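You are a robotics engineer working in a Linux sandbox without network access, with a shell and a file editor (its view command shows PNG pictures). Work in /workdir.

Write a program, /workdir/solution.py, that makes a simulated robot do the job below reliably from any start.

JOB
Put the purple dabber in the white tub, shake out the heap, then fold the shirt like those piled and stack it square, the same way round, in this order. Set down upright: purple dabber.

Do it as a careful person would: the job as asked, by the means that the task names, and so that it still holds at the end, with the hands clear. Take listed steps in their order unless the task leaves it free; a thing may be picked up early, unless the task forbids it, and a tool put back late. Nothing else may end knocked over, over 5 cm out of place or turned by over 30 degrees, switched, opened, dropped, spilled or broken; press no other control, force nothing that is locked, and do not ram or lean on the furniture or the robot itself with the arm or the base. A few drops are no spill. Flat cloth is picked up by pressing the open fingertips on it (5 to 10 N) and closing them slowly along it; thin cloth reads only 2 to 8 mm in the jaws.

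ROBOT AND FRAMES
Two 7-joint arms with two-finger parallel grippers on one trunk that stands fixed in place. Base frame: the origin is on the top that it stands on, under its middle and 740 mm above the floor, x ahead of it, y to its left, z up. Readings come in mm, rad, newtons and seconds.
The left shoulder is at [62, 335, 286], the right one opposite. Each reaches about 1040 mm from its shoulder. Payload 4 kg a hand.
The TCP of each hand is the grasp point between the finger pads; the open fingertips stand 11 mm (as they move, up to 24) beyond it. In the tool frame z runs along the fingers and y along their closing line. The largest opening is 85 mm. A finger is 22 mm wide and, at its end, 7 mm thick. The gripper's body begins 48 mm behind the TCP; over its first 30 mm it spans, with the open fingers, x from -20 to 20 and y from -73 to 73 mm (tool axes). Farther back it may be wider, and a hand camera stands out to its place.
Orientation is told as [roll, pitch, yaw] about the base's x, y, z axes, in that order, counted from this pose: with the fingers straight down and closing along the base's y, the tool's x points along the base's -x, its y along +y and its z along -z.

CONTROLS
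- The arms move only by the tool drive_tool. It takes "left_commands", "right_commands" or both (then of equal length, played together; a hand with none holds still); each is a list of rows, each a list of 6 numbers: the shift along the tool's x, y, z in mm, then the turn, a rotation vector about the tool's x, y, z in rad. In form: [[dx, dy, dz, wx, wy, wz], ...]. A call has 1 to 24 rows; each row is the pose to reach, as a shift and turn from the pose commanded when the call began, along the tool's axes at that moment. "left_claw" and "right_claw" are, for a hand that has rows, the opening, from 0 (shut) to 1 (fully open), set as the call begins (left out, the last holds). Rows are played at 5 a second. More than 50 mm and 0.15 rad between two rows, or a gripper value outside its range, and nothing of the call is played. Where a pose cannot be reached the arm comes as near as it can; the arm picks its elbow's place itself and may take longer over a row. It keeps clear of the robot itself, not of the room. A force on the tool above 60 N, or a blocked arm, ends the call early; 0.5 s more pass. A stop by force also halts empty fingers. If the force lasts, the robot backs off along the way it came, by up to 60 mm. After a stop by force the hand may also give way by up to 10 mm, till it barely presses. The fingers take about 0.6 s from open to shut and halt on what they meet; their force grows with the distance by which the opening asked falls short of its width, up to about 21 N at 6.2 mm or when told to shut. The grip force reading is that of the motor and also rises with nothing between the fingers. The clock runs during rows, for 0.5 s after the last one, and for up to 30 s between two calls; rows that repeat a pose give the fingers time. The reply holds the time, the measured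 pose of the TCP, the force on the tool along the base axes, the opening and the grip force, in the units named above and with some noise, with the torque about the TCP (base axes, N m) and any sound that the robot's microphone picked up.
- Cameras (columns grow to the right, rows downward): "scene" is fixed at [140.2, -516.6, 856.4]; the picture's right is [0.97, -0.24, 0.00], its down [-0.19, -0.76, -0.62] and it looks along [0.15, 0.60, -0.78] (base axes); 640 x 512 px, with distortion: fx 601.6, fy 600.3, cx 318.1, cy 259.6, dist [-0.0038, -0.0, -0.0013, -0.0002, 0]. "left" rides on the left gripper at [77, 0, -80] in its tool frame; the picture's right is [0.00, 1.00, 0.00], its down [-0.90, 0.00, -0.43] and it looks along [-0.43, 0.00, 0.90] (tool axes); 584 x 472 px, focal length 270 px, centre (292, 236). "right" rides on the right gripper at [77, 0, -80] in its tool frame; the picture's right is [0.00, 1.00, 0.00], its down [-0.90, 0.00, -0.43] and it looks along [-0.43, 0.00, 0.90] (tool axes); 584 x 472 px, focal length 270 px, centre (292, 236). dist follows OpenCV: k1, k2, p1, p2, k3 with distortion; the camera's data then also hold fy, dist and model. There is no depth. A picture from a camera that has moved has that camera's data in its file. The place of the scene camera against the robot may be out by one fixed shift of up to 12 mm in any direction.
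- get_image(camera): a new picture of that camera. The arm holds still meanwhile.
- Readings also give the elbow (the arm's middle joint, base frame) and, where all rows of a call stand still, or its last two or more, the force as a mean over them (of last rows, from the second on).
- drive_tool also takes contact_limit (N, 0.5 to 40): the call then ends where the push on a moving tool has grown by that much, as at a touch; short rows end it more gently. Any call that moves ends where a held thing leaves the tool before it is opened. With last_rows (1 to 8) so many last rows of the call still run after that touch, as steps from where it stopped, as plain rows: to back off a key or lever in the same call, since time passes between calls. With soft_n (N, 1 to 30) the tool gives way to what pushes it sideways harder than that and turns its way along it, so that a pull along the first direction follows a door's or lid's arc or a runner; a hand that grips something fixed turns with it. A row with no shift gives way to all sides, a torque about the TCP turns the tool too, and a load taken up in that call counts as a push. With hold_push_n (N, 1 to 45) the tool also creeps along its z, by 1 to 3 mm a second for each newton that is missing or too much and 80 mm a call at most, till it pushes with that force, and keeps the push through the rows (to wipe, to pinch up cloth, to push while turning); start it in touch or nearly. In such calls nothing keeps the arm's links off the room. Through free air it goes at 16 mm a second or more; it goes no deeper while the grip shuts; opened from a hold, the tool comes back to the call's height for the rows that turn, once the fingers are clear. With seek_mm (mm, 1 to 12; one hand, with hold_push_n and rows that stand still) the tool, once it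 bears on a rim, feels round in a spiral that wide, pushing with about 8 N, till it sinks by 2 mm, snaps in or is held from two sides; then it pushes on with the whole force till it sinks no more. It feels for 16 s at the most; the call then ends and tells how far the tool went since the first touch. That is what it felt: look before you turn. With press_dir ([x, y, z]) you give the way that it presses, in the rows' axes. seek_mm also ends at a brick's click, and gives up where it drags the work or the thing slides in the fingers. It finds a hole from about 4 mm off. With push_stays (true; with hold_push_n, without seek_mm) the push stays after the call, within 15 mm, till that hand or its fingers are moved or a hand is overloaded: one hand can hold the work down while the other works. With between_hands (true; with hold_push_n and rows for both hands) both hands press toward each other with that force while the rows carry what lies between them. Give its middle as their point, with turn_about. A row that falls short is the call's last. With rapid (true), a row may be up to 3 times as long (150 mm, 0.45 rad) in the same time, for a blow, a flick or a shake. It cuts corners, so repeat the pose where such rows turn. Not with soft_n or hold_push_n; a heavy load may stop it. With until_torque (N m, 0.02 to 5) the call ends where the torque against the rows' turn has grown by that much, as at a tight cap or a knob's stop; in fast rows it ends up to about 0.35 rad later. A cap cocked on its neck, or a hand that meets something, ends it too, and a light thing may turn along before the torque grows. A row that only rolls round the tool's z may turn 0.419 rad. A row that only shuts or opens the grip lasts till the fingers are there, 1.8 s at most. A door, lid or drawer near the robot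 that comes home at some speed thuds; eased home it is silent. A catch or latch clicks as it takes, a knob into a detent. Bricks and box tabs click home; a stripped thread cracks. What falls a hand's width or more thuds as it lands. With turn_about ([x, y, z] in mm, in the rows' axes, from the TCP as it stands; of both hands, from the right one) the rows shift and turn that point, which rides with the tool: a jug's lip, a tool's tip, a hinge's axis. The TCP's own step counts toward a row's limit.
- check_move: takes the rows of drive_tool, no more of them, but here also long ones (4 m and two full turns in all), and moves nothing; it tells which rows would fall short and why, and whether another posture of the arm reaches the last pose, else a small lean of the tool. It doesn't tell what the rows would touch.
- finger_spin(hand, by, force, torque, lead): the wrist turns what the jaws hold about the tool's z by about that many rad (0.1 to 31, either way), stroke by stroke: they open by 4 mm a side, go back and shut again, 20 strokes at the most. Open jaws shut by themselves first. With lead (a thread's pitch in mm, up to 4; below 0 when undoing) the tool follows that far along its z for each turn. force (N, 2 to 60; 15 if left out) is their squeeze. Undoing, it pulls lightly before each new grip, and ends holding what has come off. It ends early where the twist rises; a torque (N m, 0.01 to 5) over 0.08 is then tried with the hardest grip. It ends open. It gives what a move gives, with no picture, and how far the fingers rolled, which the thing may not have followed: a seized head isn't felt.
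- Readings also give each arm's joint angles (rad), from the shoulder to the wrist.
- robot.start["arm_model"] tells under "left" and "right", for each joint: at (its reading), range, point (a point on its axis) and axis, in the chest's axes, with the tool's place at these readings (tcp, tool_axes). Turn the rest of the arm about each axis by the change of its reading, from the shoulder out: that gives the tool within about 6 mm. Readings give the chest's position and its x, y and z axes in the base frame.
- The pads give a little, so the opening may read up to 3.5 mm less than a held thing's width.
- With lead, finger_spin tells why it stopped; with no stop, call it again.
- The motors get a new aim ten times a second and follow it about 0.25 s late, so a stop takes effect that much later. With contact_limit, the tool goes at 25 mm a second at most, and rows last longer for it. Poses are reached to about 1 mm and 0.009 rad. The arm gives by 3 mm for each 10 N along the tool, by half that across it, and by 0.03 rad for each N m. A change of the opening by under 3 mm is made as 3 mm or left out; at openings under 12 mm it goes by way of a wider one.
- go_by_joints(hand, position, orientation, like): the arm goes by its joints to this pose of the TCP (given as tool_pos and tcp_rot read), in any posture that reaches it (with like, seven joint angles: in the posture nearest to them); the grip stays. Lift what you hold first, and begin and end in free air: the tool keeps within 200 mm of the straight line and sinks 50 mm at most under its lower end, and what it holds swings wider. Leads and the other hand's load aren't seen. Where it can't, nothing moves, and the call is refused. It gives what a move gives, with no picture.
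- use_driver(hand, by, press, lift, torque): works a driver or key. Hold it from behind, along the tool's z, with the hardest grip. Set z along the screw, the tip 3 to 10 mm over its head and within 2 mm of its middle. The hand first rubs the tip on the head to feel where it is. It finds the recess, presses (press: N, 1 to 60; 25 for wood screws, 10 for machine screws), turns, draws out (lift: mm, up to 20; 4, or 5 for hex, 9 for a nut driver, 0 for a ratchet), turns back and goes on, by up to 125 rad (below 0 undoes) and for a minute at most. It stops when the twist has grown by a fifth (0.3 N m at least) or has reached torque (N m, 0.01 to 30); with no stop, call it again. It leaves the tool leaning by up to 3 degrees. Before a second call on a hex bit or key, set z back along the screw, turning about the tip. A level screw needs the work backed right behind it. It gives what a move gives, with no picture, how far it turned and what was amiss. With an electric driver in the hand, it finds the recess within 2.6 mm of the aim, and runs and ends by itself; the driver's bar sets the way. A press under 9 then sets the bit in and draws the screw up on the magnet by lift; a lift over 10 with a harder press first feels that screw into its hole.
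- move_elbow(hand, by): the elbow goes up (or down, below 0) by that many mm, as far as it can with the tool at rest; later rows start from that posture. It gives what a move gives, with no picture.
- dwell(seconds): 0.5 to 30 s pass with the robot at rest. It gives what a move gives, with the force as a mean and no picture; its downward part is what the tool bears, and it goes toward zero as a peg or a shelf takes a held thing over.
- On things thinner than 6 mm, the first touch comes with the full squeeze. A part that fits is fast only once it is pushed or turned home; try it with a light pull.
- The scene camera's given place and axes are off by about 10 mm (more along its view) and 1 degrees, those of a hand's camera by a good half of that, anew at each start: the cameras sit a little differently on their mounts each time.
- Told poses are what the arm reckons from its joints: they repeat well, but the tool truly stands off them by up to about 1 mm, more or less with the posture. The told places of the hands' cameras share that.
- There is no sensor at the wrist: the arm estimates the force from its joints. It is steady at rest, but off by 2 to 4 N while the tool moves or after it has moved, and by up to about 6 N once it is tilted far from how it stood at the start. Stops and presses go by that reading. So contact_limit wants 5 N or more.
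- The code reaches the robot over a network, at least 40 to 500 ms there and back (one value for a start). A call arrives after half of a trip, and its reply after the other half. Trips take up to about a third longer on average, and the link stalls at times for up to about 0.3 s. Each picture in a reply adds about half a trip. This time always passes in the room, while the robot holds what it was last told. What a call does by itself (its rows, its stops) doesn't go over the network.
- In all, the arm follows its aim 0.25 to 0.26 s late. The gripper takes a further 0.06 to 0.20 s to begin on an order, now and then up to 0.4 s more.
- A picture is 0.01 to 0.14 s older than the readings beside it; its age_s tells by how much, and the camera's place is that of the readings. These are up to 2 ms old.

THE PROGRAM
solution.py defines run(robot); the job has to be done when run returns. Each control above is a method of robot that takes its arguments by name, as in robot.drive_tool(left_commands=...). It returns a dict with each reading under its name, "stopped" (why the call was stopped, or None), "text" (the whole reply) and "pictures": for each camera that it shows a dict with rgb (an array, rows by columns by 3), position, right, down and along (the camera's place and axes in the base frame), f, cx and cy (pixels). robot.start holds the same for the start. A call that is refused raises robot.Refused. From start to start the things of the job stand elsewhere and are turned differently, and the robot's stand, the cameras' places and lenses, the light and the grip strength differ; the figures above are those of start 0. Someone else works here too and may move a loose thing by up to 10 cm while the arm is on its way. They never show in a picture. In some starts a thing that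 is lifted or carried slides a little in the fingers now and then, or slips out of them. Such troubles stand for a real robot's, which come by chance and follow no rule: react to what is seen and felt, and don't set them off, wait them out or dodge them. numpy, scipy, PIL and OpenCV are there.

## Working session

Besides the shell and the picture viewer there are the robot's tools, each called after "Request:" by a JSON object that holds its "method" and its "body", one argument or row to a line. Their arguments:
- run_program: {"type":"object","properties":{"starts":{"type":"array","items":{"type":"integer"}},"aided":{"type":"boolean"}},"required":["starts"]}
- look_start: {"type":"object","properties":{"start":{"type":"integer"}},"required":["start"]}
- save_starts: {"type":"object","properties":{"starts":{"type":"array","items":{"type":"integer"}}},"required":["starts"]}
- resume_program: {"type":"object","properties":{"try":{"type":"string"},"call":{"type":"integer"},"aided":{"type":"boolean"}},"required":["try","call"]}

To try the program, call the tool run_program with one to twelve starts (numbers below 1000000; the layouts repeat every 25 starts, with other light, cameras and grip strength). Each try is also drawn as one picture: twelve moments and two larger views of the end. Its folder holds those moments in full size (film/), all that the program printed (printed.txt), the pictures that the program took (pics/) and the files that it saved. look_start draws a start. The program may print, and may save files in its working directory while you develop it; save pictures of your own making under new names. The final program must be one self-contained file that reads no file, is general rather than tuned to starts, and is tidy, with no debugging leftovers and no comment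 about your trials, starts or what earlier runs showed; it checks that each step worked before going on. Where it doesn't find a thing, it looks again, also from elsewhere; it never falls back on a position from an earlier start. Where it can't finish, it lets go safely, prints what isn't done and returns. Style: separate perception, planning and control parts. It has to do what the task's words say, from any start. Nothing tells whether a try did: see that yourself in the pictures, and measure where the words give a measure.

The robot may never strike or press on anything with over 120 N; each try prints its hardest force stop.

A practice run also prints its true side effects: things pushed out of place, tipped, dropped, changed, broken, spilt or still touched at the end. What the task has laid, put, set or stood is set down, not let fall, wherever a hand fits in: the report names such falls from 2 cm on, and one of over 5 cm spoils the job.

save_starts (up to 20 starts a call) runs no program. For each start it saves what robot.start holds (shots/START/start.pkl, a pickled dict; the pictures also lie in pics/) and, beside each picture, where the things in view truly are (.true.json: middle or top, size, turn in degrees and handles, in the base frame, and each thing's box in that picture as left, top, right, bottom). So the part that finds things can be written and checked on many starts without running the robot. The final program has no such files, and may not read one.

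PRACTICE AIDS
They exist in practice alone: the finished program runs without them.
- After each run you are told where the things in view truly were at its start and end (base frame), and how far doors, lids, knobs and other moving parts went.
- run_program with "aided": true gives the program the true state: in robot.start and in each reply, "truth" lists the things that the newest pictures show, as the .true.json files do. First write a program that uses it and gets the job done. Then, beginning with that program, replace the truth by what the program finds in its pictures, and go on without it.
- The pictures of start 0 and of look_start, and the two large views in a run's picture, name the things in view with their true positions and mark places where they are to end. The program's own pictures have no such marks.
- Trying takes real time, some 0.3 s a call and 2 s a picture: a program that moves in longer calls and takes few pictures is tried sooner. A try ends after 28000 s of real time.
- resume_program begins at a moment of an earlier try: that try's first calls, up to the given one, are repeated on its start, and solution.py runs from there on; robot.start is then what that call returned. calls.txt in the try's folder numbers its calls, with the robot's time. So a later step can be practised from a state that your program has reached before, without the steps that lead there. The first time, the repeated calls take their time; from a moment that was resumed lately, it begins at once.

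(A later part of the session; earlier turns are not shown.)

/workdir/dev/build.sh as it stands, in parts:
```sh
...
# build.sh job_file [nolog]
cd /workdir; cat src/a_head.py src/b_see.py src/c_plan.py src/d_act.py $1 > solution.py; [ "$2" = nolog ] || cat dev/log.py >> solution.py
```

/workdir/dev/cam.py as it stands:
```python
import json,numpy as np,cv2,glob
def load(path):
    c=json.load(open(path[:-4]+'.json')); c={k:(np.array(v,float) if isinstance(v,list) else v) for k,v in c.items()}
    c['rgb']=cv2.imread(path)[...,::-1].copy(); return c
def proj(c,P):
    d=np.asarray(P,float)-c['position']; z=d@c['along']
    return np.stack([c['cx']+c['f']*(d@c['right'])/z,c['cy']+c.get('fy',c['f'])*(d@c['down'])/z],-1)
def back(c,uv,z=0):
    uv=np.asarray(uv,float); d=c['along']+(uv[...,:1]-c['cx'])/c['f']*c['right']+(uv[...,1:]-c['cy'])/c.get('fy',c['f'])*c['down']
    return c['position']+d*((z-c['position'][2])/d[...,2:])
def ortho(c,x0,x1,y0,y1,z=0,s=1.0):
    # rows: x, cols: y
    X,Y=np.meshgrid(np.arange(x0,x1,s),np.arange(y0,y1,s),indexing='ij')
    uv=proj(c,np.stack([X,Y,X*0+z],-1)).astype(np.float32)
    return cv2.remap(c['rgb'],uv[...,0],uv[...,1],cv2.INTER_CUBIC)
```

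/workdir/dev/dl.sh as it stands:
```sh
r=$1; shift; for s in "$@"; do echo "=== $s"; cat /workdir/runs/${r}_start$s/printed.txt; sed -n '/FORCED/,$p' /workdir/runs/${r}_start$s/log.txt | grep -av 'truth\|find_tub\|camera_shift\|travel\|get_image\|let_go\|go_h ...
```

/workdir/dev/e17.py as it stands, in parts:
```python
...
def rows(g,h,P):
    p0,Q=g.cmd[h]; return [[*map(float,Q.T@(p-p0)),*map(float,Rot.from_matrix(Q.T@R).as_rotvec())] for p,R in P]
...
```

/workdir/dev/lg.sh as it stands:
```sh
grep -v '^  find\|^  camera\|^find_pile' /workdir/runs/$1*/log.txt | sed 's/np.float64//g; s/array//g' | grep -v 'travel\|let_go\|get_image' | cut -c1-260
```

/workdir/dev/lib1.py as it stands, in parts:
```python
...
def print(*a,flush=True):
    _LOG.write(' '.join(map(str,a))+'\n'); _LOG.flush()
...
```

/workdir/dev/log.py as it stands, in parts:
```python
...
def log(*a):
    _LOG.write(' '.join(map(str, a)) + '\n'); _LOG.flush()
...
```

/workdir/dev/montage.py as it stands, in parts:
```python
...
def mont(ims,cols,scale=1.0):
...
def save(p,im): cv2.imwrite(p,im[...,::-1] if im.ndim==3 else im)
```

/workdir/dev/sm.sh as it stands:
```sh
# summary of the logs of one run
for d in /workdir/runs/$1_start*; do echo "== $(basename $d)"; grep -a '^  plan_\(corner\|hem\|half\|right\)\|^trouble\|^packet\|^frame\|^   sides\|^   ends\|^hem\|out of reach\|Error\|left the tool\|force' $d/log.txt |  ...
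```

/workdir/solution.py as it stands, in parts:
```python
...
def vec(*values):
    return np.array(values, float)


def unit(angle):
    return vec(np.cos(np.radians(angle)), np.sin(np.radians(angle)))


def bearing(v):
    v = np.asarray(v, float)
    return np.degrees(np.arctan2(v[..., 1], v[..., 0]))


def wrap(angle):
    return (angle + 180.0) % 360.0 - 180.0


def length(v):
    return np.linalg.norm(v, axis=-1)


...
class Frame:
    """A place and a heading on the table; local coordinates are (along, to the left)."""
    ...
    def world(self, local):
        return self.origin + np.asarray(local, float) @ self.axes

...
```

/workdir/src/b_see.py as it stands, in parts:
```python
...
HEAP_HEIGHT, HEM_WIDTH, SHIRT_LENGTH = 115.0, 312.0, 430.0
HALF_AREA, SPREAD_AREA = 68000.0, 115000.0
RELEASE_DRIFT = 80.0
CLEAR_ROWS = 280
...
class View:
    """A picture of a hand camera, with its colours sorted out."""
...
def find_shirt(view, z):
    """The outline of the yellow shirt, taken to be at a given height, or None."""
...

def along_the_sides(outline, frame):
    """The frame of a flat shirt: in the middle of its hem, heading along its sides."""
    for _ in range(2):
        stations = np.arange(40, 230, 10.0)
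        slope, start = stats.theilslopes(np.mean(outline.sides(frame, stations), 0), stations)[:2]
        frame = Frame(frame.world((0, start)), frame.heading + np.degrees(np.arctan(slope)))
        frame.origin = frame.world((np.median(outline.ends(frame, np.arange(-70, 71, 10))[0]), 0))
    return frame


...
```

```bash
cd /workdir/dev; cat sm.sh; for s in 137 138 139 140 141 142 143 144 120 123 149 135; do echo "== $s"; grep -a "^hem\|^trouble\|plan_corner_hang\|plan_hem_hang\|plan_half\|^packet\|^frame" ../runs/038_start$s/log.txt | sed 's/np.float64//g; s/array//g; s/Frame(origin=//g; s/heading=//g; s/Hold(side=//; s/; the commanded.*//' | awk '/^hem loose/{printf "%s", ($0 ~ /None/ ? "" : " LOOSE"); next} /^hem/{a=$NF; printf "\n  %s a=%.0f %s", ($0 ~ /^hem None/ ? "-" : "HEM"), a/1000, ($0 ~ /roof None/ ? "noroof" : "roof"); next} /plan_corner/{printf " ->corner"; next} /plan_hem/{printf " ->hem"; next} /plan_half/{printf " ->half"; next} /^frame/{next} {printf " [%s]", substr($0,1,90)}' ; echo; done
```

```text
# summary of the logs of one run
for d in /workdir/runs/$1_start*; do echo "== $(basename $d)"; grep -a '^  plan_\(corner\|hem\|half\|right\)\|^trouble\|^packet\|^frame\|^   sides\|^   ends\|^hem\|out of reach\|Error\|left the tool\|force' $d/log.txt | grep -av 'dabber\|set_down' | sed 's/np.float64//g; s/array//g; s/Corner(place=(\(\[[^]]*\]\))[^C]*angle=([0-9.]*))/\1/g; s/\([0-9]\)\.[0-9]\{3,\}/\1/g; s/Frame(origin=//; s/Hold(side=//; s/heading=//; s/\.\([], ]\)/\1/g' | tr -s ' ' | cut -c1-${2:-200}; done
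== 137
 [trouble KIND 2]
  - a=28 noroof ->corner
  HEM a=80 noroof ->hem [trouble FORCED 2] [trouble forced: left the tool]
  HEM a=78 noroof ->hem ->half [packet_error -7.135387434886496]
== 138
 [trouble the dabber is not under the hand] [trouble KIND 10]
  - a=28 noroof ->corner
  HEM a=82 noroof ->hem
  HEM a=121 noroof ->corner
  HEM a=81 noroof ->hem ->half [packet_error 1.2167869003523037] [trouble the shirt does not lie neatly on the pile]
  - a=43 roof ->corner
  - a=37 noroof ->corner
  - a=46 noroof ->corner
  - a=72 noroof LOOSE ->hem
  - a=91 noroof ->corner
  - a=60 noroof ->corner
  HEM a=77 noroof ->hem
  - a=134 noroof ->corner [trouble the shirt does not lie flat]
  - a=111 noroof ->corner
  - a=102 noroof LOOSE ->hem
  - a=120 noroof ->corner
  - a=90 noroof LOOSE ->hem
  - a=119 noroof ->corner
  HEM a=83 noroof ->hem
  HEM a=133 noroof ->hem
  HEM a=110 roof ->corner [trouble the shirt does not lie flat]
  HEM a=76 noroof ->hem
  HEM a=133 noroof ->hem
  HEM a=109 roof ->corner
  HEM a=68 roof ->hem
  - a=123 noroof ->corner
  - a=99 noroof LOOSE ->hem
  - a=135 noroof ->corner
  HEM a=91 noroof ->hem [trouble the shirt does not lie flat]
  HEM a=130 noroof ->hem
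  HEM a=110 roof ->corner
  HEM a=69 roof ->hem
  - a=126 noroof ->corner
  - a=101 noroof ->corner
  - a=83 noroof LOOSE ->hem [trouble it found no way there; nothing moved]
  - a=112 roof ->corner
  HEM a=75 roof ->hem ->half [packet_error -2.77298888272108]
== 139
 [trouble KIND 5]
  - a=28 noroof ->corner
  HEM a=77 noroof ->hem ->half [trouble FORCED 5] [trouble forced: left the tool]
  - a=40 roof ->corner
  - a=66 noroof ->corner
  - a=65 noroof ->corner
  HEM a=85 noroof ->hem
  HEM a=128 noroof ->hem
  HEM a=109 roof ->hem
  HEM a=111 roof ->corner
  HEM a=65 noroof ->hem ->half [packet_error 12.038201426712519] [trouble the shirt does not lie neatly on the pile]
  - a=43 roof ->corner
  - a=51 noroof ->corner
  - a=51 noroof ->corner
  - a=42 noroof ->corner
  - a=97 roof LOOSE ->hem
  - a=115 roof ->corner
  - a=91 noroof ->corner
  - a=65 noroof ->corner [trouble the shirt does not lie flat]
  - a=83 noroof ->corner
  - a=88 noroof LOOSE ->hem
  - a=108 roof ->corner
  - a=86 noroof ->corner
  - a=74 noroof LOOSE ->hem
  - a=103 roof ->corner
  - a=71 roof ->corner
  HEM a=70 noroof ->hem [trouble the shirt does not lie flat]
  - a=126 noroof ->corner
  - a=93 noroof LOOSE ->hem
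  - a=128 noroof ->corner
  - a=65 noroof ->corner
  - a=86 noroof LOOSE ->hem
  - a=98 noroof ->corner
  - a=116 roof ->corner
  - a=99 noroof ->corner [trouble the shirt does not lie flat] [trouble final the shirt does not lie flat]
== 140
 [trouble KIND 0]
  - a=28 noroof ->corner [trouble FORCED 0] [trouble forced: left the tool]
  - a=55 roof ->corner
  - a=103 roof LOOSE ->hem
  - a=100 roof ->corner
  - a=89 roof LOOSE ->hem ->half [packet_error -8.53988923015207]
== 141
 [trouble KIND 3]
  - a=28 noroof ->corner
  HEM a=91 noroof ->hem [trouble FORCED 3] [trouble forced: left the tool]
  - a=49 noroof ->corner
  - a=84 roof LOOSE ->hem
  HEM a=131 roof ->hem ->half [packet_error -6.470835597784827]
== 142
 [trouble KIND 4]
  - a=28 noroof ->corner
  HEM a=84 noroof ->hem [trouble FORCED 4] [trouble forced: left the tool]
  - a=66 noroof ->corner
  HEM a=72 noroof ->hem
  HEM a=136 noroof ->hem
  HEM a=117 roof ->hem
  HEM a=119 roof ->corner
  - a=82 noroof LOOSE ->hem
  - a=91 noroof ->corner
  - a=84 noroof ->corner [trouble the shirt does not lie flat]
  - a=57 noroof ->corner
  - a=45 noroof ->corner
  - a=50 roof ->corner
  - a=38 noroof ->corner
  - a=82 noroof ->corner
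  - a=68 noroof ->corner
  - a=110 noroof LOOSE ->hem
  - a=122 noroof ->corner [trouble the shirt does not lie flat]
  - a=117 roof ->corner
  HEM a=108 roof ->hem ->half [packet_error -8.387271924116249]
== 143
 [trouble the dabber is not under the hand] [trouble KIND 6]
  - a=28 noroof ->corner
  HEM a=80 noroof ->hem ->half [trouble FORCED 6] [trouble forced: left the tool]
  - a=35 noroof ->corner
  HEM a=75 noroof ->hem
  HEM a=132 noroof ->hem
  HEM a=110 roof ->hem
  HEM a=125 roof ->corner
  - a=76 roof LOOSE ->hem
  - a=103 noroof ->corner
  - a=71 noroof ->corner [trouble the shirt does not lie flat]
  - a=57 noroof ->corner [trouble stopped in row 1 (left hand): the held thing left the tool]
  - a=41 noroof ->corner
  - a=44 noroof ->corner
  - a=51 roof ->corner
  - a=83 noroof ->corner
  - a=106 roof LOOSE ->hem ->half [packet_error -5.056166181009914]
== 144
 [trouble stopped in row 14 (right hand): the held thing left the tool] [trouble KIND 7]
  - a=28 noroof ->corner
  HEM a=85 noroof ->hem ->half [trouble FORCED 7] [trouble forced: left the tool]
  - a=37 roof ->corner
  - a=52 noroof ->corner
  - a=50 roof ->corner
  - a=57 noroof ->corner
  - a=61 noroof ->corner [trouble stopped in row 1 (left hand): the held thing left the tool]
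  - a=58 noroof ->corner
  - a=56 noroof ->corner
  HEM a=67 noroof ->hem
  - a=133 noroof ->corner
  - a=96 noroof ->corner
  - a=61 noroof ->corner
  HEM a=65 roof ->hem
  HEM a=137 noroof ->hem [trouble the shirt does not lie flat]
  HEM a=121 roof ->hem
  HEM a=123 roof ->hem
  HEM a=124 roof ->hem
  HEM a=124 roof ->corner
  - a=80 noroof ->corner
  - a=64 noroof ->corner [trouble a pinch took no cloth]
  - a=62 noroof ->corner
  - a=75 noroof LOOSE ->hem
  HEM a=90 noroof ->hem
  HEM a=92 noroof ->hem
  HEM a=97 noroof ->corner
  - a=65 noroof ->corner
  - a=61 roof ->corner
  - a=58 noroof ->corner [trouble the shirt does not lie flat] [trouble final the shirt does not lie flat]
== 120
 [trouble KIND 8]
  - a=28 noroof ->corner
  HEM a=85 noroof ->hem ->half [trouble FORCED 8] [trouble forced: left the tool]
  - a=33 noroof ->corner [trouble stopped in row 4 (right hand): the held thing left the tool]
  - a=32 noroof ->corner
  HEM a=82 roof ->hem
  HEM a=136 noroof ->hem
  HEM a=118 roof ->corner
  - a=72 roof ->corner
  - a=92 roof ->corner
  - a=106 roof ->corner
  - a=64 noroof ->corner [trouble the shirt does not lie flat]
  HEM a=80 noroof ->hem [trouble stopped in row 1 (left hand): the held thing left the tool]
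  - a=50 noroof ->corner
  - a=48 noroof ->corner
  - a=87 noroof ->corner
  HEM a=74 noroof ->hem
  HEM a=133 noroof ->hem
  HEM a=119 roof ->corner
  - a=96 noroof ->corner
  HEM a=70 noroof ->hem [trouble the shirt does not lie flat] [trouble final the shirt does not lie flat]
== 123
 [trouble KIND 9]
  - a=28 noroof ->corner
  HEM a=86 noroof ->hem [trouble FORCED 9] [trouble forced: left the tool]
  - a=39 noroof ->corner
  - a=67 noroof ->corner
  HEM a=83 noroof ->hem ->half [trouble an arm fell short of its pose] [packet_error -9.810665305894148]
== 149
 [trouble KIND 1]
  - a=28 noroof ->corner [trouble FORCED 1] [trouble forced: left the tool]
  - a=32 noroof ->corner
  - a=59 noroof ->corner
  - a=47 noroof ->corner
  - a=39 noroof ->corner
  HEM a=87 noroof ->hem ->half [packet_error -5.373342908323636]
== 135
 [trouble KIND 11]
  - a=28 noroof ->corner
  HEM a=82 noroof ->hem
  HEM a=123 noroof ->hem ->half [packet_error -6.336298153758065]
```

```bash
cd /workdir/dev; cat > seq.py <<'E'
import sys,glob,re
from cam import *; from montage import *
# seq.py RUN_startN:from:to ... : the shirt pictures that decisions were made on, seen from above
ims=[]
for a in sys.argv[1:]:
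    r,i0,i1=a.split(':'); d='/workdir/runs/'+r
    fs=sorted(f for f in glob.glob(d+'/pics/*.png') if not f.split('/')[-1].startswith('000'))
    L=open(d+'/log.txt',errors='ignore').read().split('\n'); n=-1; items=[]
    for l in L:
        if ' get_image ' in l: n+=1
        if l.startswith('hem ') and not l.startswith('hem loose'): items.append([n,'H' if not l.startswith('hem None') else '-'])
        if l.startswith('hem loose') and 'None' not in l: items[-1][1]+='L'
        if 'plan_corner_hang' in l: items[-1][1]+=' corner'
        if 'plan_hem_hang' in l: items[-1][1]+=' hem'
    for j,(n,t) in list(enumerate(items))[int(i0):int(i1)]:
        im=load(fs[n])['rgb']; ims.append(lab(np.ascontiguousarray(im[:300,92:492]),f'{r[-3:]} {j} {t}'))
save('/workdir/viz/s.png',mont(ims,min(5,len(ims))))
E
python3 seq.py 038_start139:4:9 038_start142:3:8 038_start143:3:8 038_start120:4:9 038_start144:14:19
```

```text
(no output)
```

View /workdir/viz/s.png

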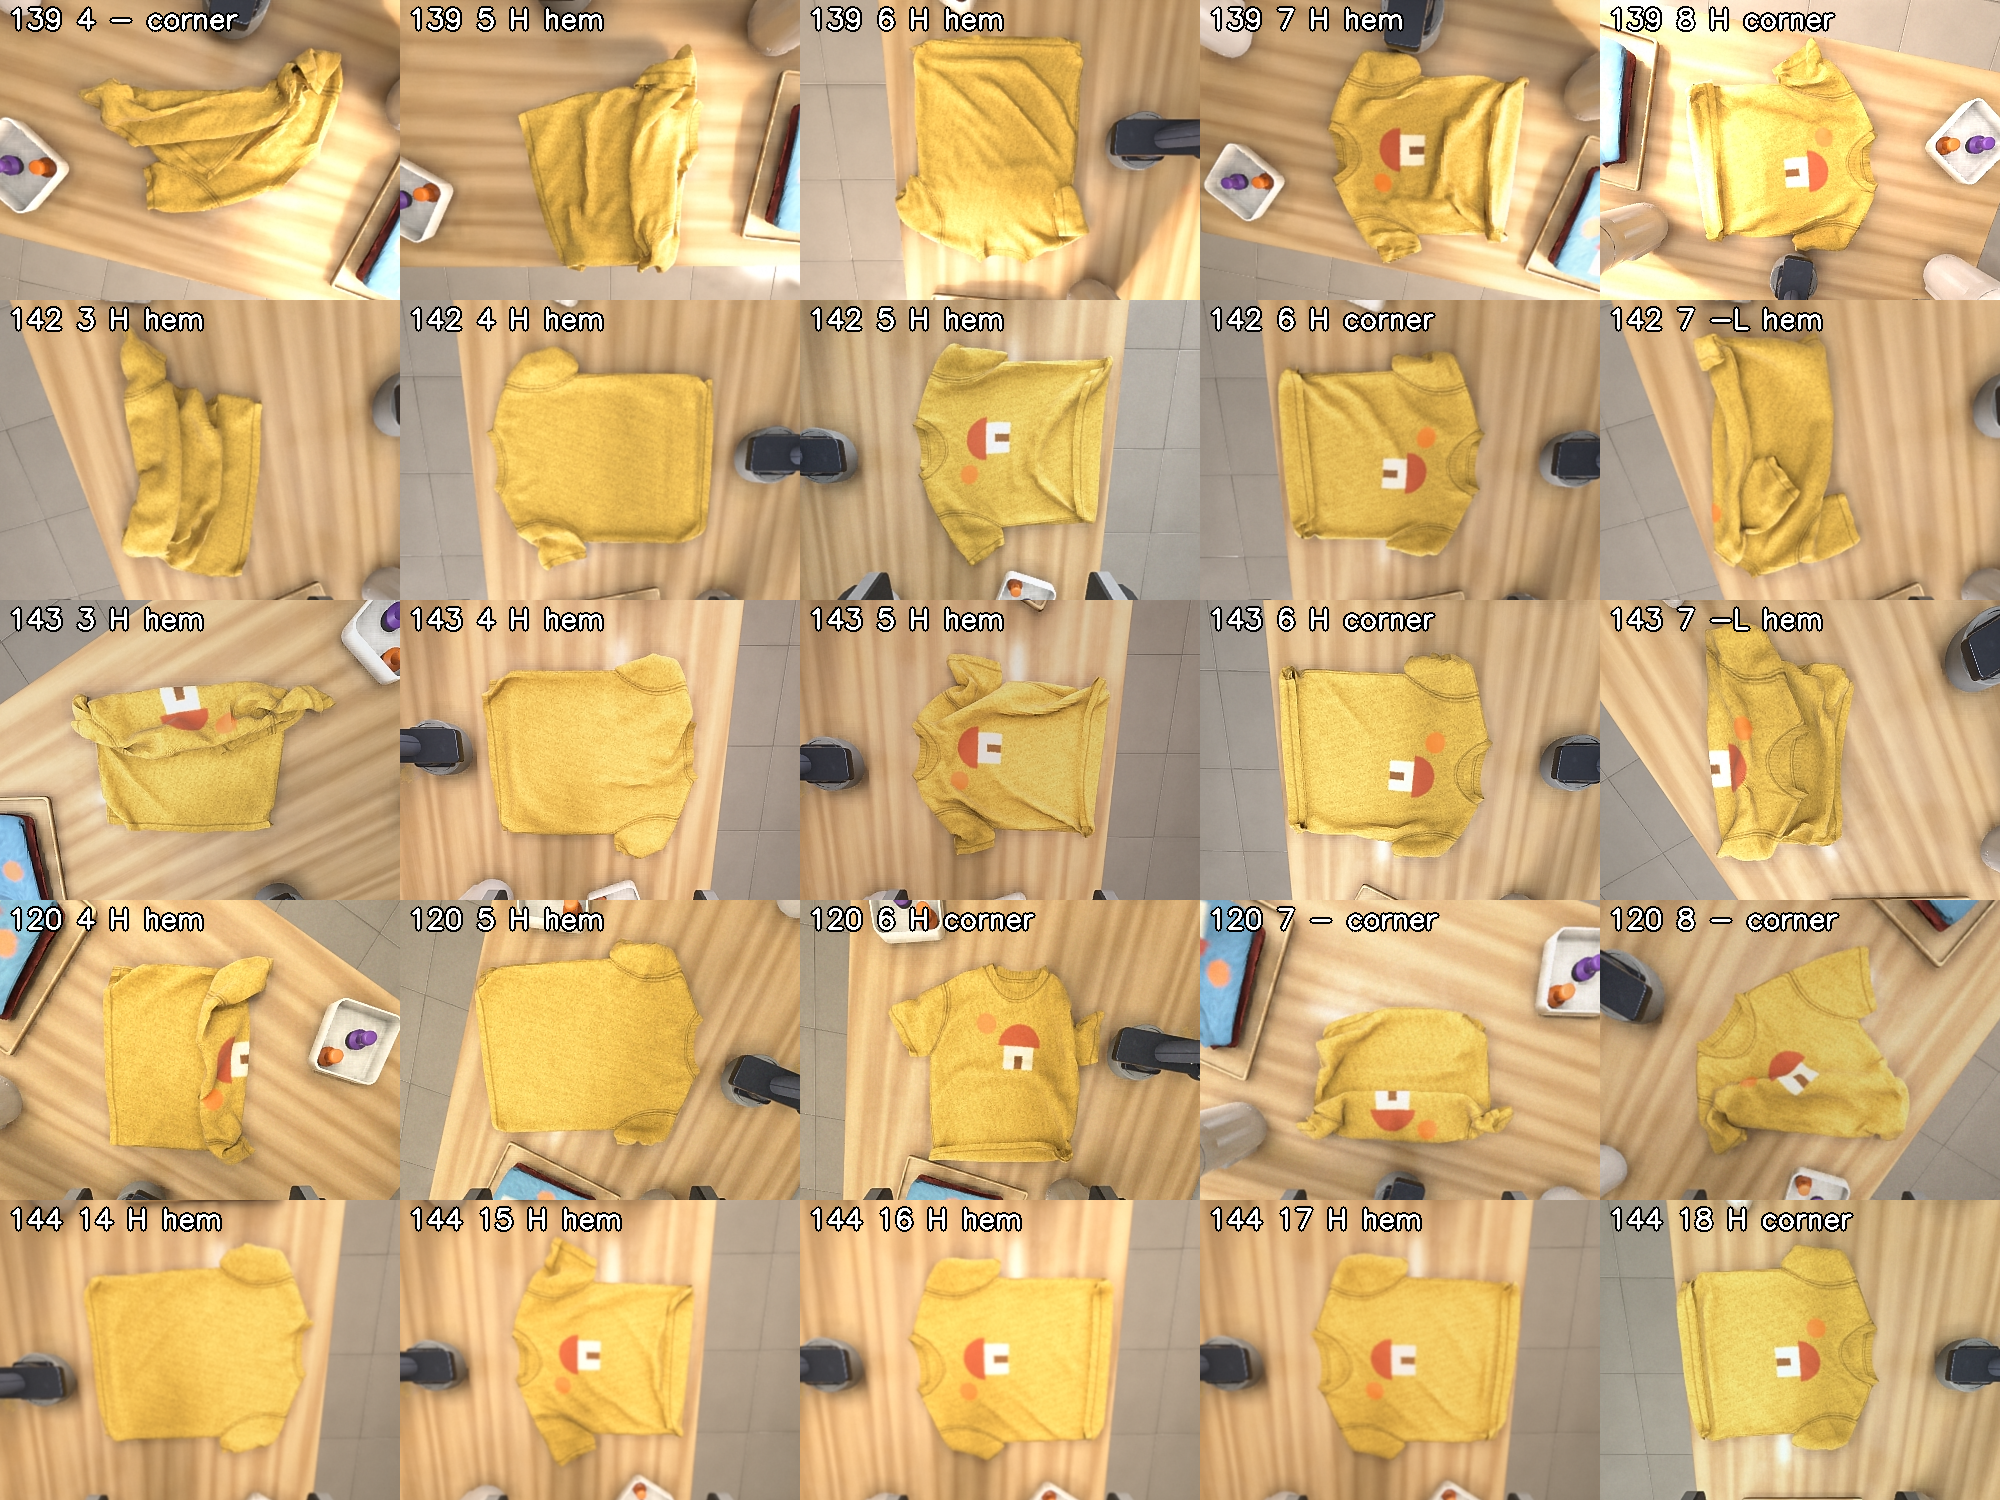

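```bash
cd /workdir/dev; python3 seq.py 038_start138:2:22 038_start138:22:27
```

```text
(no output)
```

View /workdir/viz/s.png

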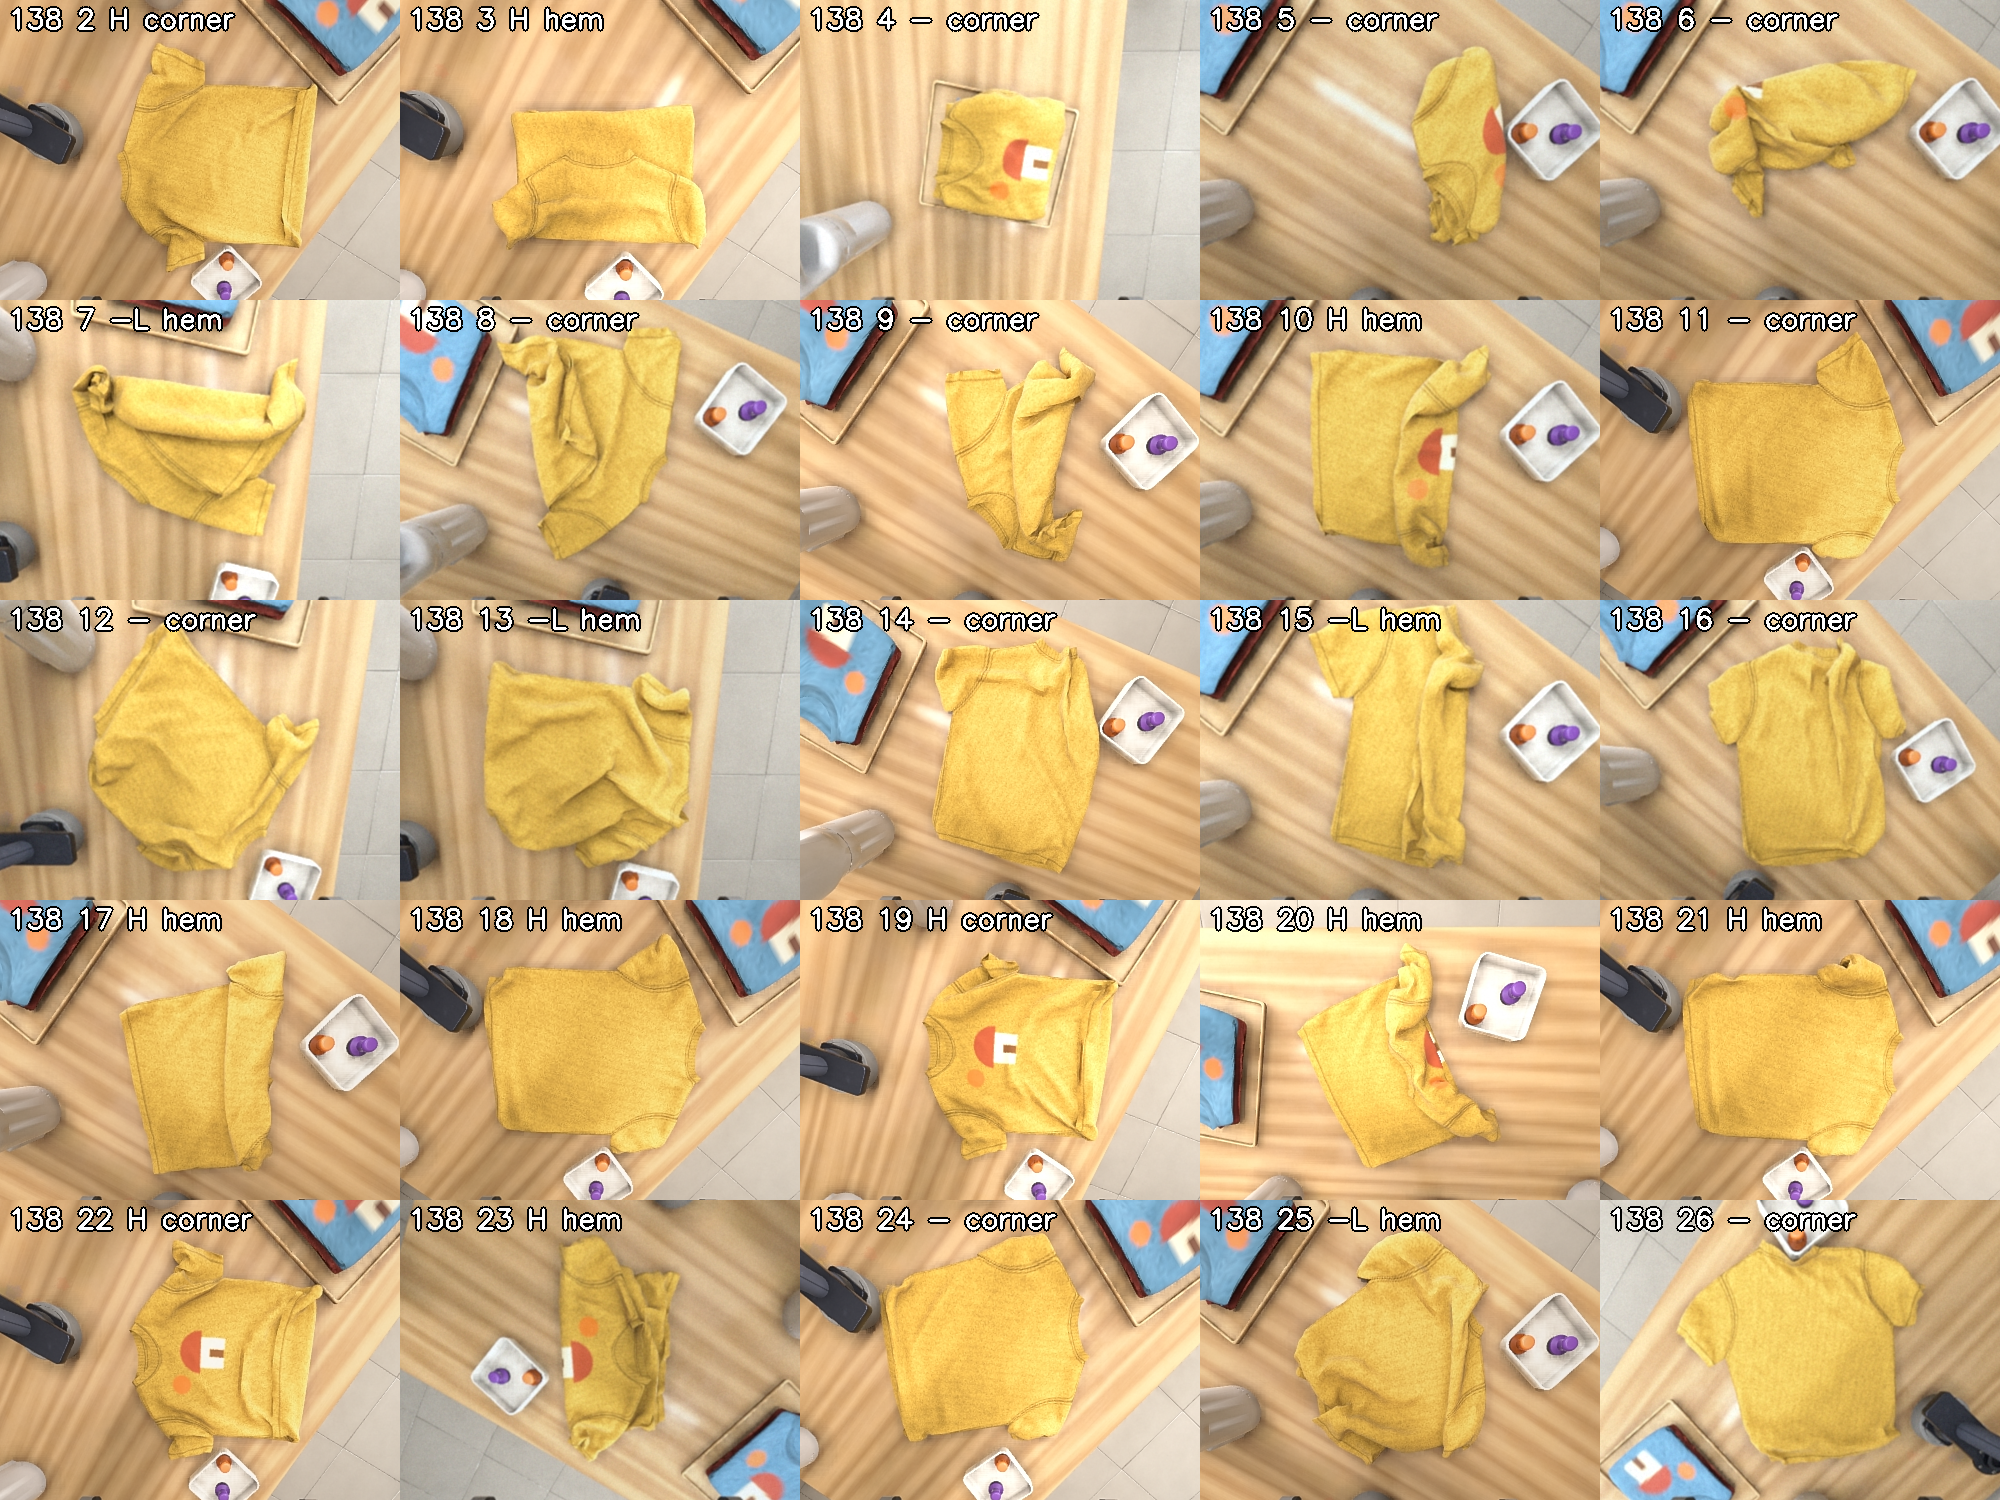

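```bash
cd /workdir/dev; grep -a "truth" ../runs/038_start138/log.txt | sed -n '14,16p' | cut -c1-600; cat cam.py | head -30; grep -n "shoulder_pinches" -A12 ../src_v4pre/c_plan.py | head -40; grep -n "shoulder_pinches" -B6 -A6 ../src_v4pre/e_job.py
```

```text
   truth {'centre': [315, 53, 10], 'corners': [[522, 64, 20], [366, 255, 13], [112, 88, 13], [211, -130, 18]], 'top_z': 44, 'own_corners': [[369, 242, 4], [135, 97, 2], [172, -84, 1], [486, 86, 1]], 'lies_open': 0.55, 'neck': [278, 105, 6]}
   truth {'centre': [284, 73, 6], 'corners': [[510, 32, 11], [262, 306, 15], [29, 38, 6], [245, -152, 4]], 'top_z': 31, 'own_corners': [[49, 46, 2], [230, -129, 2], [443, 22, 1], [234, 275, 1]], 'lies_open': 0.87, 'neck': [442, 191, 2]}
   truth {'centre': [290, 91, 7], 'corners': [[449, 0, 11], [436, 204, 7], [134, 189, 7], [133, -4, 15]], 'top_z': 27, 'own_corners': [[131, 180, 15], [429, 201, 2], [445, 117, 3], [65, 106, 7]], 'lies_open': 0.52, 'neck': [300, 197, 8]}
import json,numpy as np,cv2,glob
def load(path):
    c=json.load(open(path[:-4]+'.json')); c={k:(np.array(v,float) if isinstance(v,list) else v) for k,v in c.items()}
    c['rgb']=cv2.imread(path)[...,::-1].copy(); return c
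def proj(c,P):
    d=np.asarray(P,float)-c['position']; z=d@c['along']
    return np.stack([c['cx']+c['f']*(d@c['right'])/z,c['cy']+c.get('fy',c['f'])*(d@c['down'])/z],-1)
def back(c,uv,z=0):
    uv=np.asarray(uv,float); d=c['along']+(uv[...,:1]-c['cx'])/c['f']*c['right']+(uv[...,1:]-c['cy'])/c.get('fy',c['f'])*c['down']
    return c['position']+d*((z-c['position'][2])/d[...,2:])
def ortho(c,x0,x1,y0,y1,z=0,s=1.0):
    # rows: x, cols: y
    X,Y=np.meshgrid(np.arange(x0,x1,s),np.arange(y0,y1,s),indexing='ij')
    uv=proj(c,np.stack([X,Y,X*0+z],-1)).astype(np.float32)
    return cv2.remap(c['rgb'],uv[...,0],uv[...,1],cv2.INTER_CUBIC)
378:def shoulder_pinches(outline, frame):
379-    """Pinches on the shoulders of a flat shirt, such that their bar faces the hem; laid that way, it is turned over."""
380-    return [Pinch(frame.world((outline.ends(frame, [across])[1][0] - 21, across)), frame.heading + 90) for across in (-135, 135)]
381-
382-
383-def hem_pinches(frame, width):
384-    """Pinches on both corners of the hem, such that their bar faces away from the shirt."""
385-    return [Pinch(frame.world((0.85 * HEM_INSET, side * (width / 2 - 0.85 * HEM_INSET))), frame.heading - 45 * side)
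386-            for side in (-1, 1)]
387-
388-
389-def short_lay(place, span):
390-    """Bars that hang a shirt by two corners over a place and lay its lower part out behind them."""
192-                continue
193-            lay, hem_tries = self.hang_by_hem(hem_pinches(*hem)), hem_tries + 1
194-            report(self.shirt, lay)
195-            if lies_flat(self.shirt, lay):
196-                if self.shirt.roof is not None:
197-                    return lay
198:                lay, hem_tries = self.hang_by_corners(shoulder_pinches(self.shirt, lay)), 0
199-        raise Interrupted("the shirt does not lie flat")
200-
201-    def fold_in_half(self, shirt):
202-        """Fold the lower half of the flat shirt under; returns the frame at the fold."""
203-        rig, wanted = self.rig, self.scene.pile.size[0]
204-        line = collar_tips(self.shirt, shirt) - wanted + 6
```

```bash
cd /workdir; python3 - <<'E'
def sub(path, a, b):
    s=open(path).read(); assert s.count(a)==1,(path,a,s.count(a))
    open(path,'w').write(s.replace(a,b))
sub('src/b_see.py','''def along_the_sides(outline, frame):''','''def find_spread(outline):
    """The frame at the hem of a shirt that lies nearly spread out, whichever side is up, or None."""
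    if outline.area < SPREAD_AREA:
        return None
    half = np.vstack([np.linspace(a, b, int(length(np.subtract(b, a)) / 15)) for a, b in zip(SHIRT_SHAPE, SHIRT_SHAPE[1:])])
    shape, edge = np.vstack([half, half * vec(1, -1)]), spatial.cKDTree(outline.points)
    options = []
    for heading in range(-180, 180, 6):
        frame = Frame(outline.points.mean(0) - shape[:, 0].mean() * unit(heading), heading)
        for _ in range(6):
            gaps, nearest = edge.query(frame.world(shape))
            frame.origin = frame.origin + np.average(outline.points[nearest] - frame.world(shape), 0, 1 / (gaps + 10))
        options.append((gaps.mean(), frame))
    misfit, frame = min(options, key=lambda option: option[0])
    frame.misfit = misfit; frame.rival = min(m for m, f in options if abs(wrap(f.heading - frame.heading)) > 40)
    return frame


def along_the_sides(outline, frame):''')
sub('src/b_see.py','HALF_AREA, SPREAD_AREA = 68000.0, 115000.0\n','''HALF_AREA, SPREAD_AREA = 68000.0, 90000.0
# The left half of the flat shirt's outline, from the middle of the hem to the collar.
SHIRT_SHAPE = ((0, 0), (0, 155), (250, 157), (270, 190), (345, 200), (385, 160), (420, 65), (420, 0))
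''')
E
bash dev/build.sh src/e_job.py nolog; cp solution.py dev/sol.py; cd dev; cat > sp0.py <<'E'
import glob,pickle,ast,numpy as np
from multiprocessing import Pool
from cam import load
import sol
def one(d):
    fs=sorted(f for f in glob.glob(d+'/pics/*.png') if not f.split('/')[-1].startswith('000'))
    n=-1; out=[]; truth=None
    for l in open(d+'/log.txt',errors='ignore'):
        if ' get_image ' in l: n+=1
        if l.startswith('   truth'): truth=ast.literal_eval(l[9:])
        if l.startswith('hem ') and not l.startswith('hem loose'):
            v=sol.View(load(fs[n]),np.zeros(3),[]); o=sol.find_shirt(v,3)
            out.append((d[-7:-8:-1]+d[-3:],len(out),fs[n],o,truth,not l.startswith('hem None')))
    return out
if __name__=='__main__':
    with Pool(4) as p: R=sum(p.map(one,sorted(glob.glob('/workdir/runs/038_start*'))),[])
    pickle.dump(R,open('/tmp/sp.pkl','wb')); print(len(R))
E
time python3 sp0.py; cat > sp1.py <<'E'
import pickle,numpy as np,sol,time
from sol import *
R=pickle.load(open('/tmp/sp.pkl','rb')); rows=[]
for name,j,f,o,t,hem in R:
    t0=time.time(); fr=find_spread(o)
    if fr is None: continue
    c=np.array(t['own_corners'])[:,:2]; h=bearing(np.array(t['neck'])[:2]-c[:2].mean(0))
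    rows.append((fr.misfit,fr.rival,name,j,o.area/1000,wrap(fr.heading-h),length(fr.origin-c[:2].mean(0)),t['lies_open'],hem,o.roof is not None,time.time()-t0))
for r in sorted(rows): print('%.1f %.1f %s %2d a=%.0f dh=%4.0f d=%3.0f open=%.2f hem=%d roof=%d %.2fs'%r)
E
python3 sp1.py
```

```text
182
4.9 15.4 t144 14 a=137 dh=  -4 d= 11 open=0.91 hem=1 roof=0 0.06s
5.0 15.3 t120  5 a=135 dh=   2 d= 21 open=0.91 hem=1 roof=0 0.07s
5.7 14.8 t142  4 a=143 dh=   0 d=  7 open=0.90 hem=1 roof=0 0.06s
5.9 15.7 t139  6 a=133 dh=  -1 d= 21 open=0.84 hem=1 roof=0 0.07s
6.4 15.8 t138 21 a=131 dh=  -3 d=  9 open=0.89 hem=1 roof=0 0.06s
7.0 17.4 t138 11 a=133 dh=   5 d= 23 open=0.91 hem=0 roof=0 0.06s
7.3 16.6 t138 18 a=132 dh=   2 d= 21 open=0.90 hem=1 roof=0 0.06s
7.3 16.3 t139 26 a=134 dh=  -4 d= 36 open=0.85 hem=0 roof=0 0.05s
7.4 16.0 t144 10 a=130 dh=   2 d= 27 open=0.88 hem=0 roof=0 0.05s
7.8 16.4 t120 16 a=131 dh=   2 d= 38 open=0.88 hem=1 roof=0 0.07s
8.1 18.1 t143  6 a=131 dh=  -2 d= 58 open=0.81 hem=1 roof=1 0.05s
8.2 18.7 t138 28 a=130 dh=  -2 d= 12 open=0.89 hem=1 roof=0 0.06s
8.4 16.7 t143  4 a=128 dh=  -3 d= 15 open=0.89 hem=1 roof=0 0.04s
9.5 18.3 t139 28 a=133 dh=  -3 d= 31 open=0.87 hem=0 roof=0 0.06s
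11.1 17.4 t138 16 a=123 dh=   7 d= 39 open=0.81 hem=0 roof=0 0.06s
11.3 18.3 t138 26 a=140 dh=  -2 d= 29 open=0.91 hem=0 roof=0 0.06s
12.4 20.7 t138 31 a=124 dh=  -2 d= 25 open=0.85 hem=0 roof=0 0.07s
12.5 20.7 t141  4 a=133 dh=  -1 d= 31 open=0.87 hem=1 roof=1 0.06s
12.5 20.7 t142  6 a=125 dh=   2 d= 74 open=0.78 hem=1 roof=1 0.04s
12.6 17.3 t139 32 a=121 dh=   0 d= 40 open=0.77 hem=0 roof=1 0.06s
12.8 20.9 t144 17 a=123 dh=   3 d= 58 open=0.84 hem=1 roof=1 0.04s
13.0 21.2 t144 16 a=123 dh=   1 d= 62 open=0.82 hem=1 roof=1 0.04s
13.3 15.1 t139 15 a=120 dh=   4 d= 23 open=0.76 hem=0 roof=1 0.04s
13.7 19.9 t142 17 a=120 dh=  -2 d=  3 open=0.81 hem=0 roof=0 0.05s
13.9 22.0 t138 24 a=122 dh=  -3 d= 15 open=0.83 hem=0 roof=0 0.06s
14.7 20.4 t142 18 a=117 dh=  -1 d= 22 open=0.79 hem=0 roof=1 0.05s
14.9 21.6 t135  2 a=124 dh=  -6 d= 55 open=0.82 hem=1 roof=0 0.06s
15.1 16.7 t138 14 a=119 dh=   2 d= 13 open=0.80 hem=0 roof=0 0.06s
15.4 21.0 t138 34 a=116 dh=  -9 d= 23 open=0.75 hem=0 roof=1 0.07s
15.5 22.6 t144 18 a=121 dh=   3 d= 62 open=0.82 hem=1 roof=1 0.04s
16.2 21.7 t120  6 a=117 dh=   8 d= 48 open=0.79 hem=1 roof=1 0.07s
16.7 23.2 t138  2 a=120 dh=  -8 d= 62 open=0.82 hem=1 roof=0 0.06s
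17.2 23.6 t142 19 a=113 dh=  13 d= 34 open=0.73 hem=1 roof=1 0.04s
18.1 22.6 t144 15 a=123 dh=   4 d= 57 open=0.84 hem=1 roof=1 0.04s
18.2 20.5 t142 16 a=116 dh=  -0 d= 27 open=0.72 hem=0 roof=0 0.04s
18.8 23.5 t120 17 a=118 dh=  -0 d= 53 open=0.80 hem=1 roof=1 0.05s
19.6 24.4 t138 12 a=117 dh=  10 d= 46 open=0.76 hem=0 roof=0 0.07s
19.7 25.1 t142  5 a=116 dh=   4 d= 61 open=0.79 hem=1 roof=1 0.04s
21.7 26.5 t143  5 a=107 dh=   4 d= 56 open=0.74 hem=1 roof=1 0.05s
21.7 23.0 t139 20 a=108 dh=  -9 d= 31 open=0.72 hem=0 roof=1 0.05s
21.8 24.2 t139  7 a=113 dh=   6 d= 84 open=0.72 hem=1 roof=1 0.06s
22.8 26.8 t138 19 a=109 dh=   2 d= 81 open=0.74 hem=1 roof=1 0.06s
23.3 27.1 t139  8 a=111 dh=   6 d= 81 open=0.74 hem=1 roof=1 0.05s
24.4 26.5 t138 29 a=109 dh= -81 d=233 open=0.74 hem=1 roof=1 0.07s
24.5 28.8 t139 33 a=104 dh=  -7 d= 53 open=0.65 hem=0 roof=0 0.06s
24.7 25.9 t138 22 a=108 dh=  -3 d=100 open=0.74 hem=1 roof=1 0.06s
25.0 26.6 t138 13 a=106 dh=  11 d= 54 open=0.67 hem=0 roof=0 0.06s
25.5 27.4 t143 15 a=102 dh=  -0 d= 31 open=0.71 hem=0 roof=1 0.05s
25.6 28.6 t140  2 a=103 dh=   7 d= 41 open=0.68 hem=0 roof=1 0.06s
27.9 28.0 t139 23 a=103 dh=  82 d=234 open=0.70 hem=0 roof=1 0.06s
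29.0 29.7 t139 31 a=102 dh=-149 d=362 open=0.66 hem=0 roof=0 0.06s
29.2 30.7 t138 32 a=100 dh=  66 d=209 open=0.69 hem=0 roof=0 0.07s
29.9 30.4 t140  3 a=99 dh=   7 d= 34 open=0.66 hem=0 roof=1 0.06s
30.0 30.3 t120  9 a=104 dh=  -5 d= 56 open=0.71 hem=0 roof=1 0.07s
30.2 32.4 t143  8 a=99 dh= -73 d=217 open=0.68 hem=0 roof=0 0.05s
31.3 31.5 t144 25 a=94 dh=  -2 d= 35 open=0.68 hem=1 roof=0 0.04s
32.2 33.3 t138 25 a=97 dh=  63 d=195 open=0.66 hem=0 roof=0 0.06s
32.2 34.1 t120 18 a=95 dh= 161 d=354 open=0.64 hem=0 roof=0 0.05s
32.5 32.7 t139 14 a=97 dh=-129 d=363 open=0.65 hem=0 roof=1 0.05s
32.9 34.3 t138 15 a=93 dh=  11 d= 23 open=0.61 hem=0 roof=0 0.06s
33.1 33.5 t142  8 a=96 dh=   1 d= 56 open=0.60 hem=0 roof=0 0.04s
33.4 34.3 t141  1 a=92 dh= -61 d=198 open=0.61 hem=1 roof=0 0.06s
33.6 34.6 t139 16 a=91 dh=  52 d=186 open=0.63 hem=0 roof=0 0.04s
33.8 34.4 t144 11 a=96 dh=  -8 d= 63 open=0.64 hem=0 roof=0 0.05s
33.8 36.5 t120  8 a=91 dh=-142 d=319 open=0.63 hem=0 roof=1 0.08s
34.6 34.6 t138  8 a=94 dh= 133 d=305 open=0.61 hem=0 roof=0 0.06s
35.1 37.3 t139 27 a=93 dh= -11 d= 66 open=0.63 hem=0 roof=0 0.06s
35.4 36.7 t139 30 a=90 dh=-143 d=340 open=0.59 hem=0 roof=0 0.06s
real	0m22.713s
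user	0m39.391s
sys	0m0.751s
```

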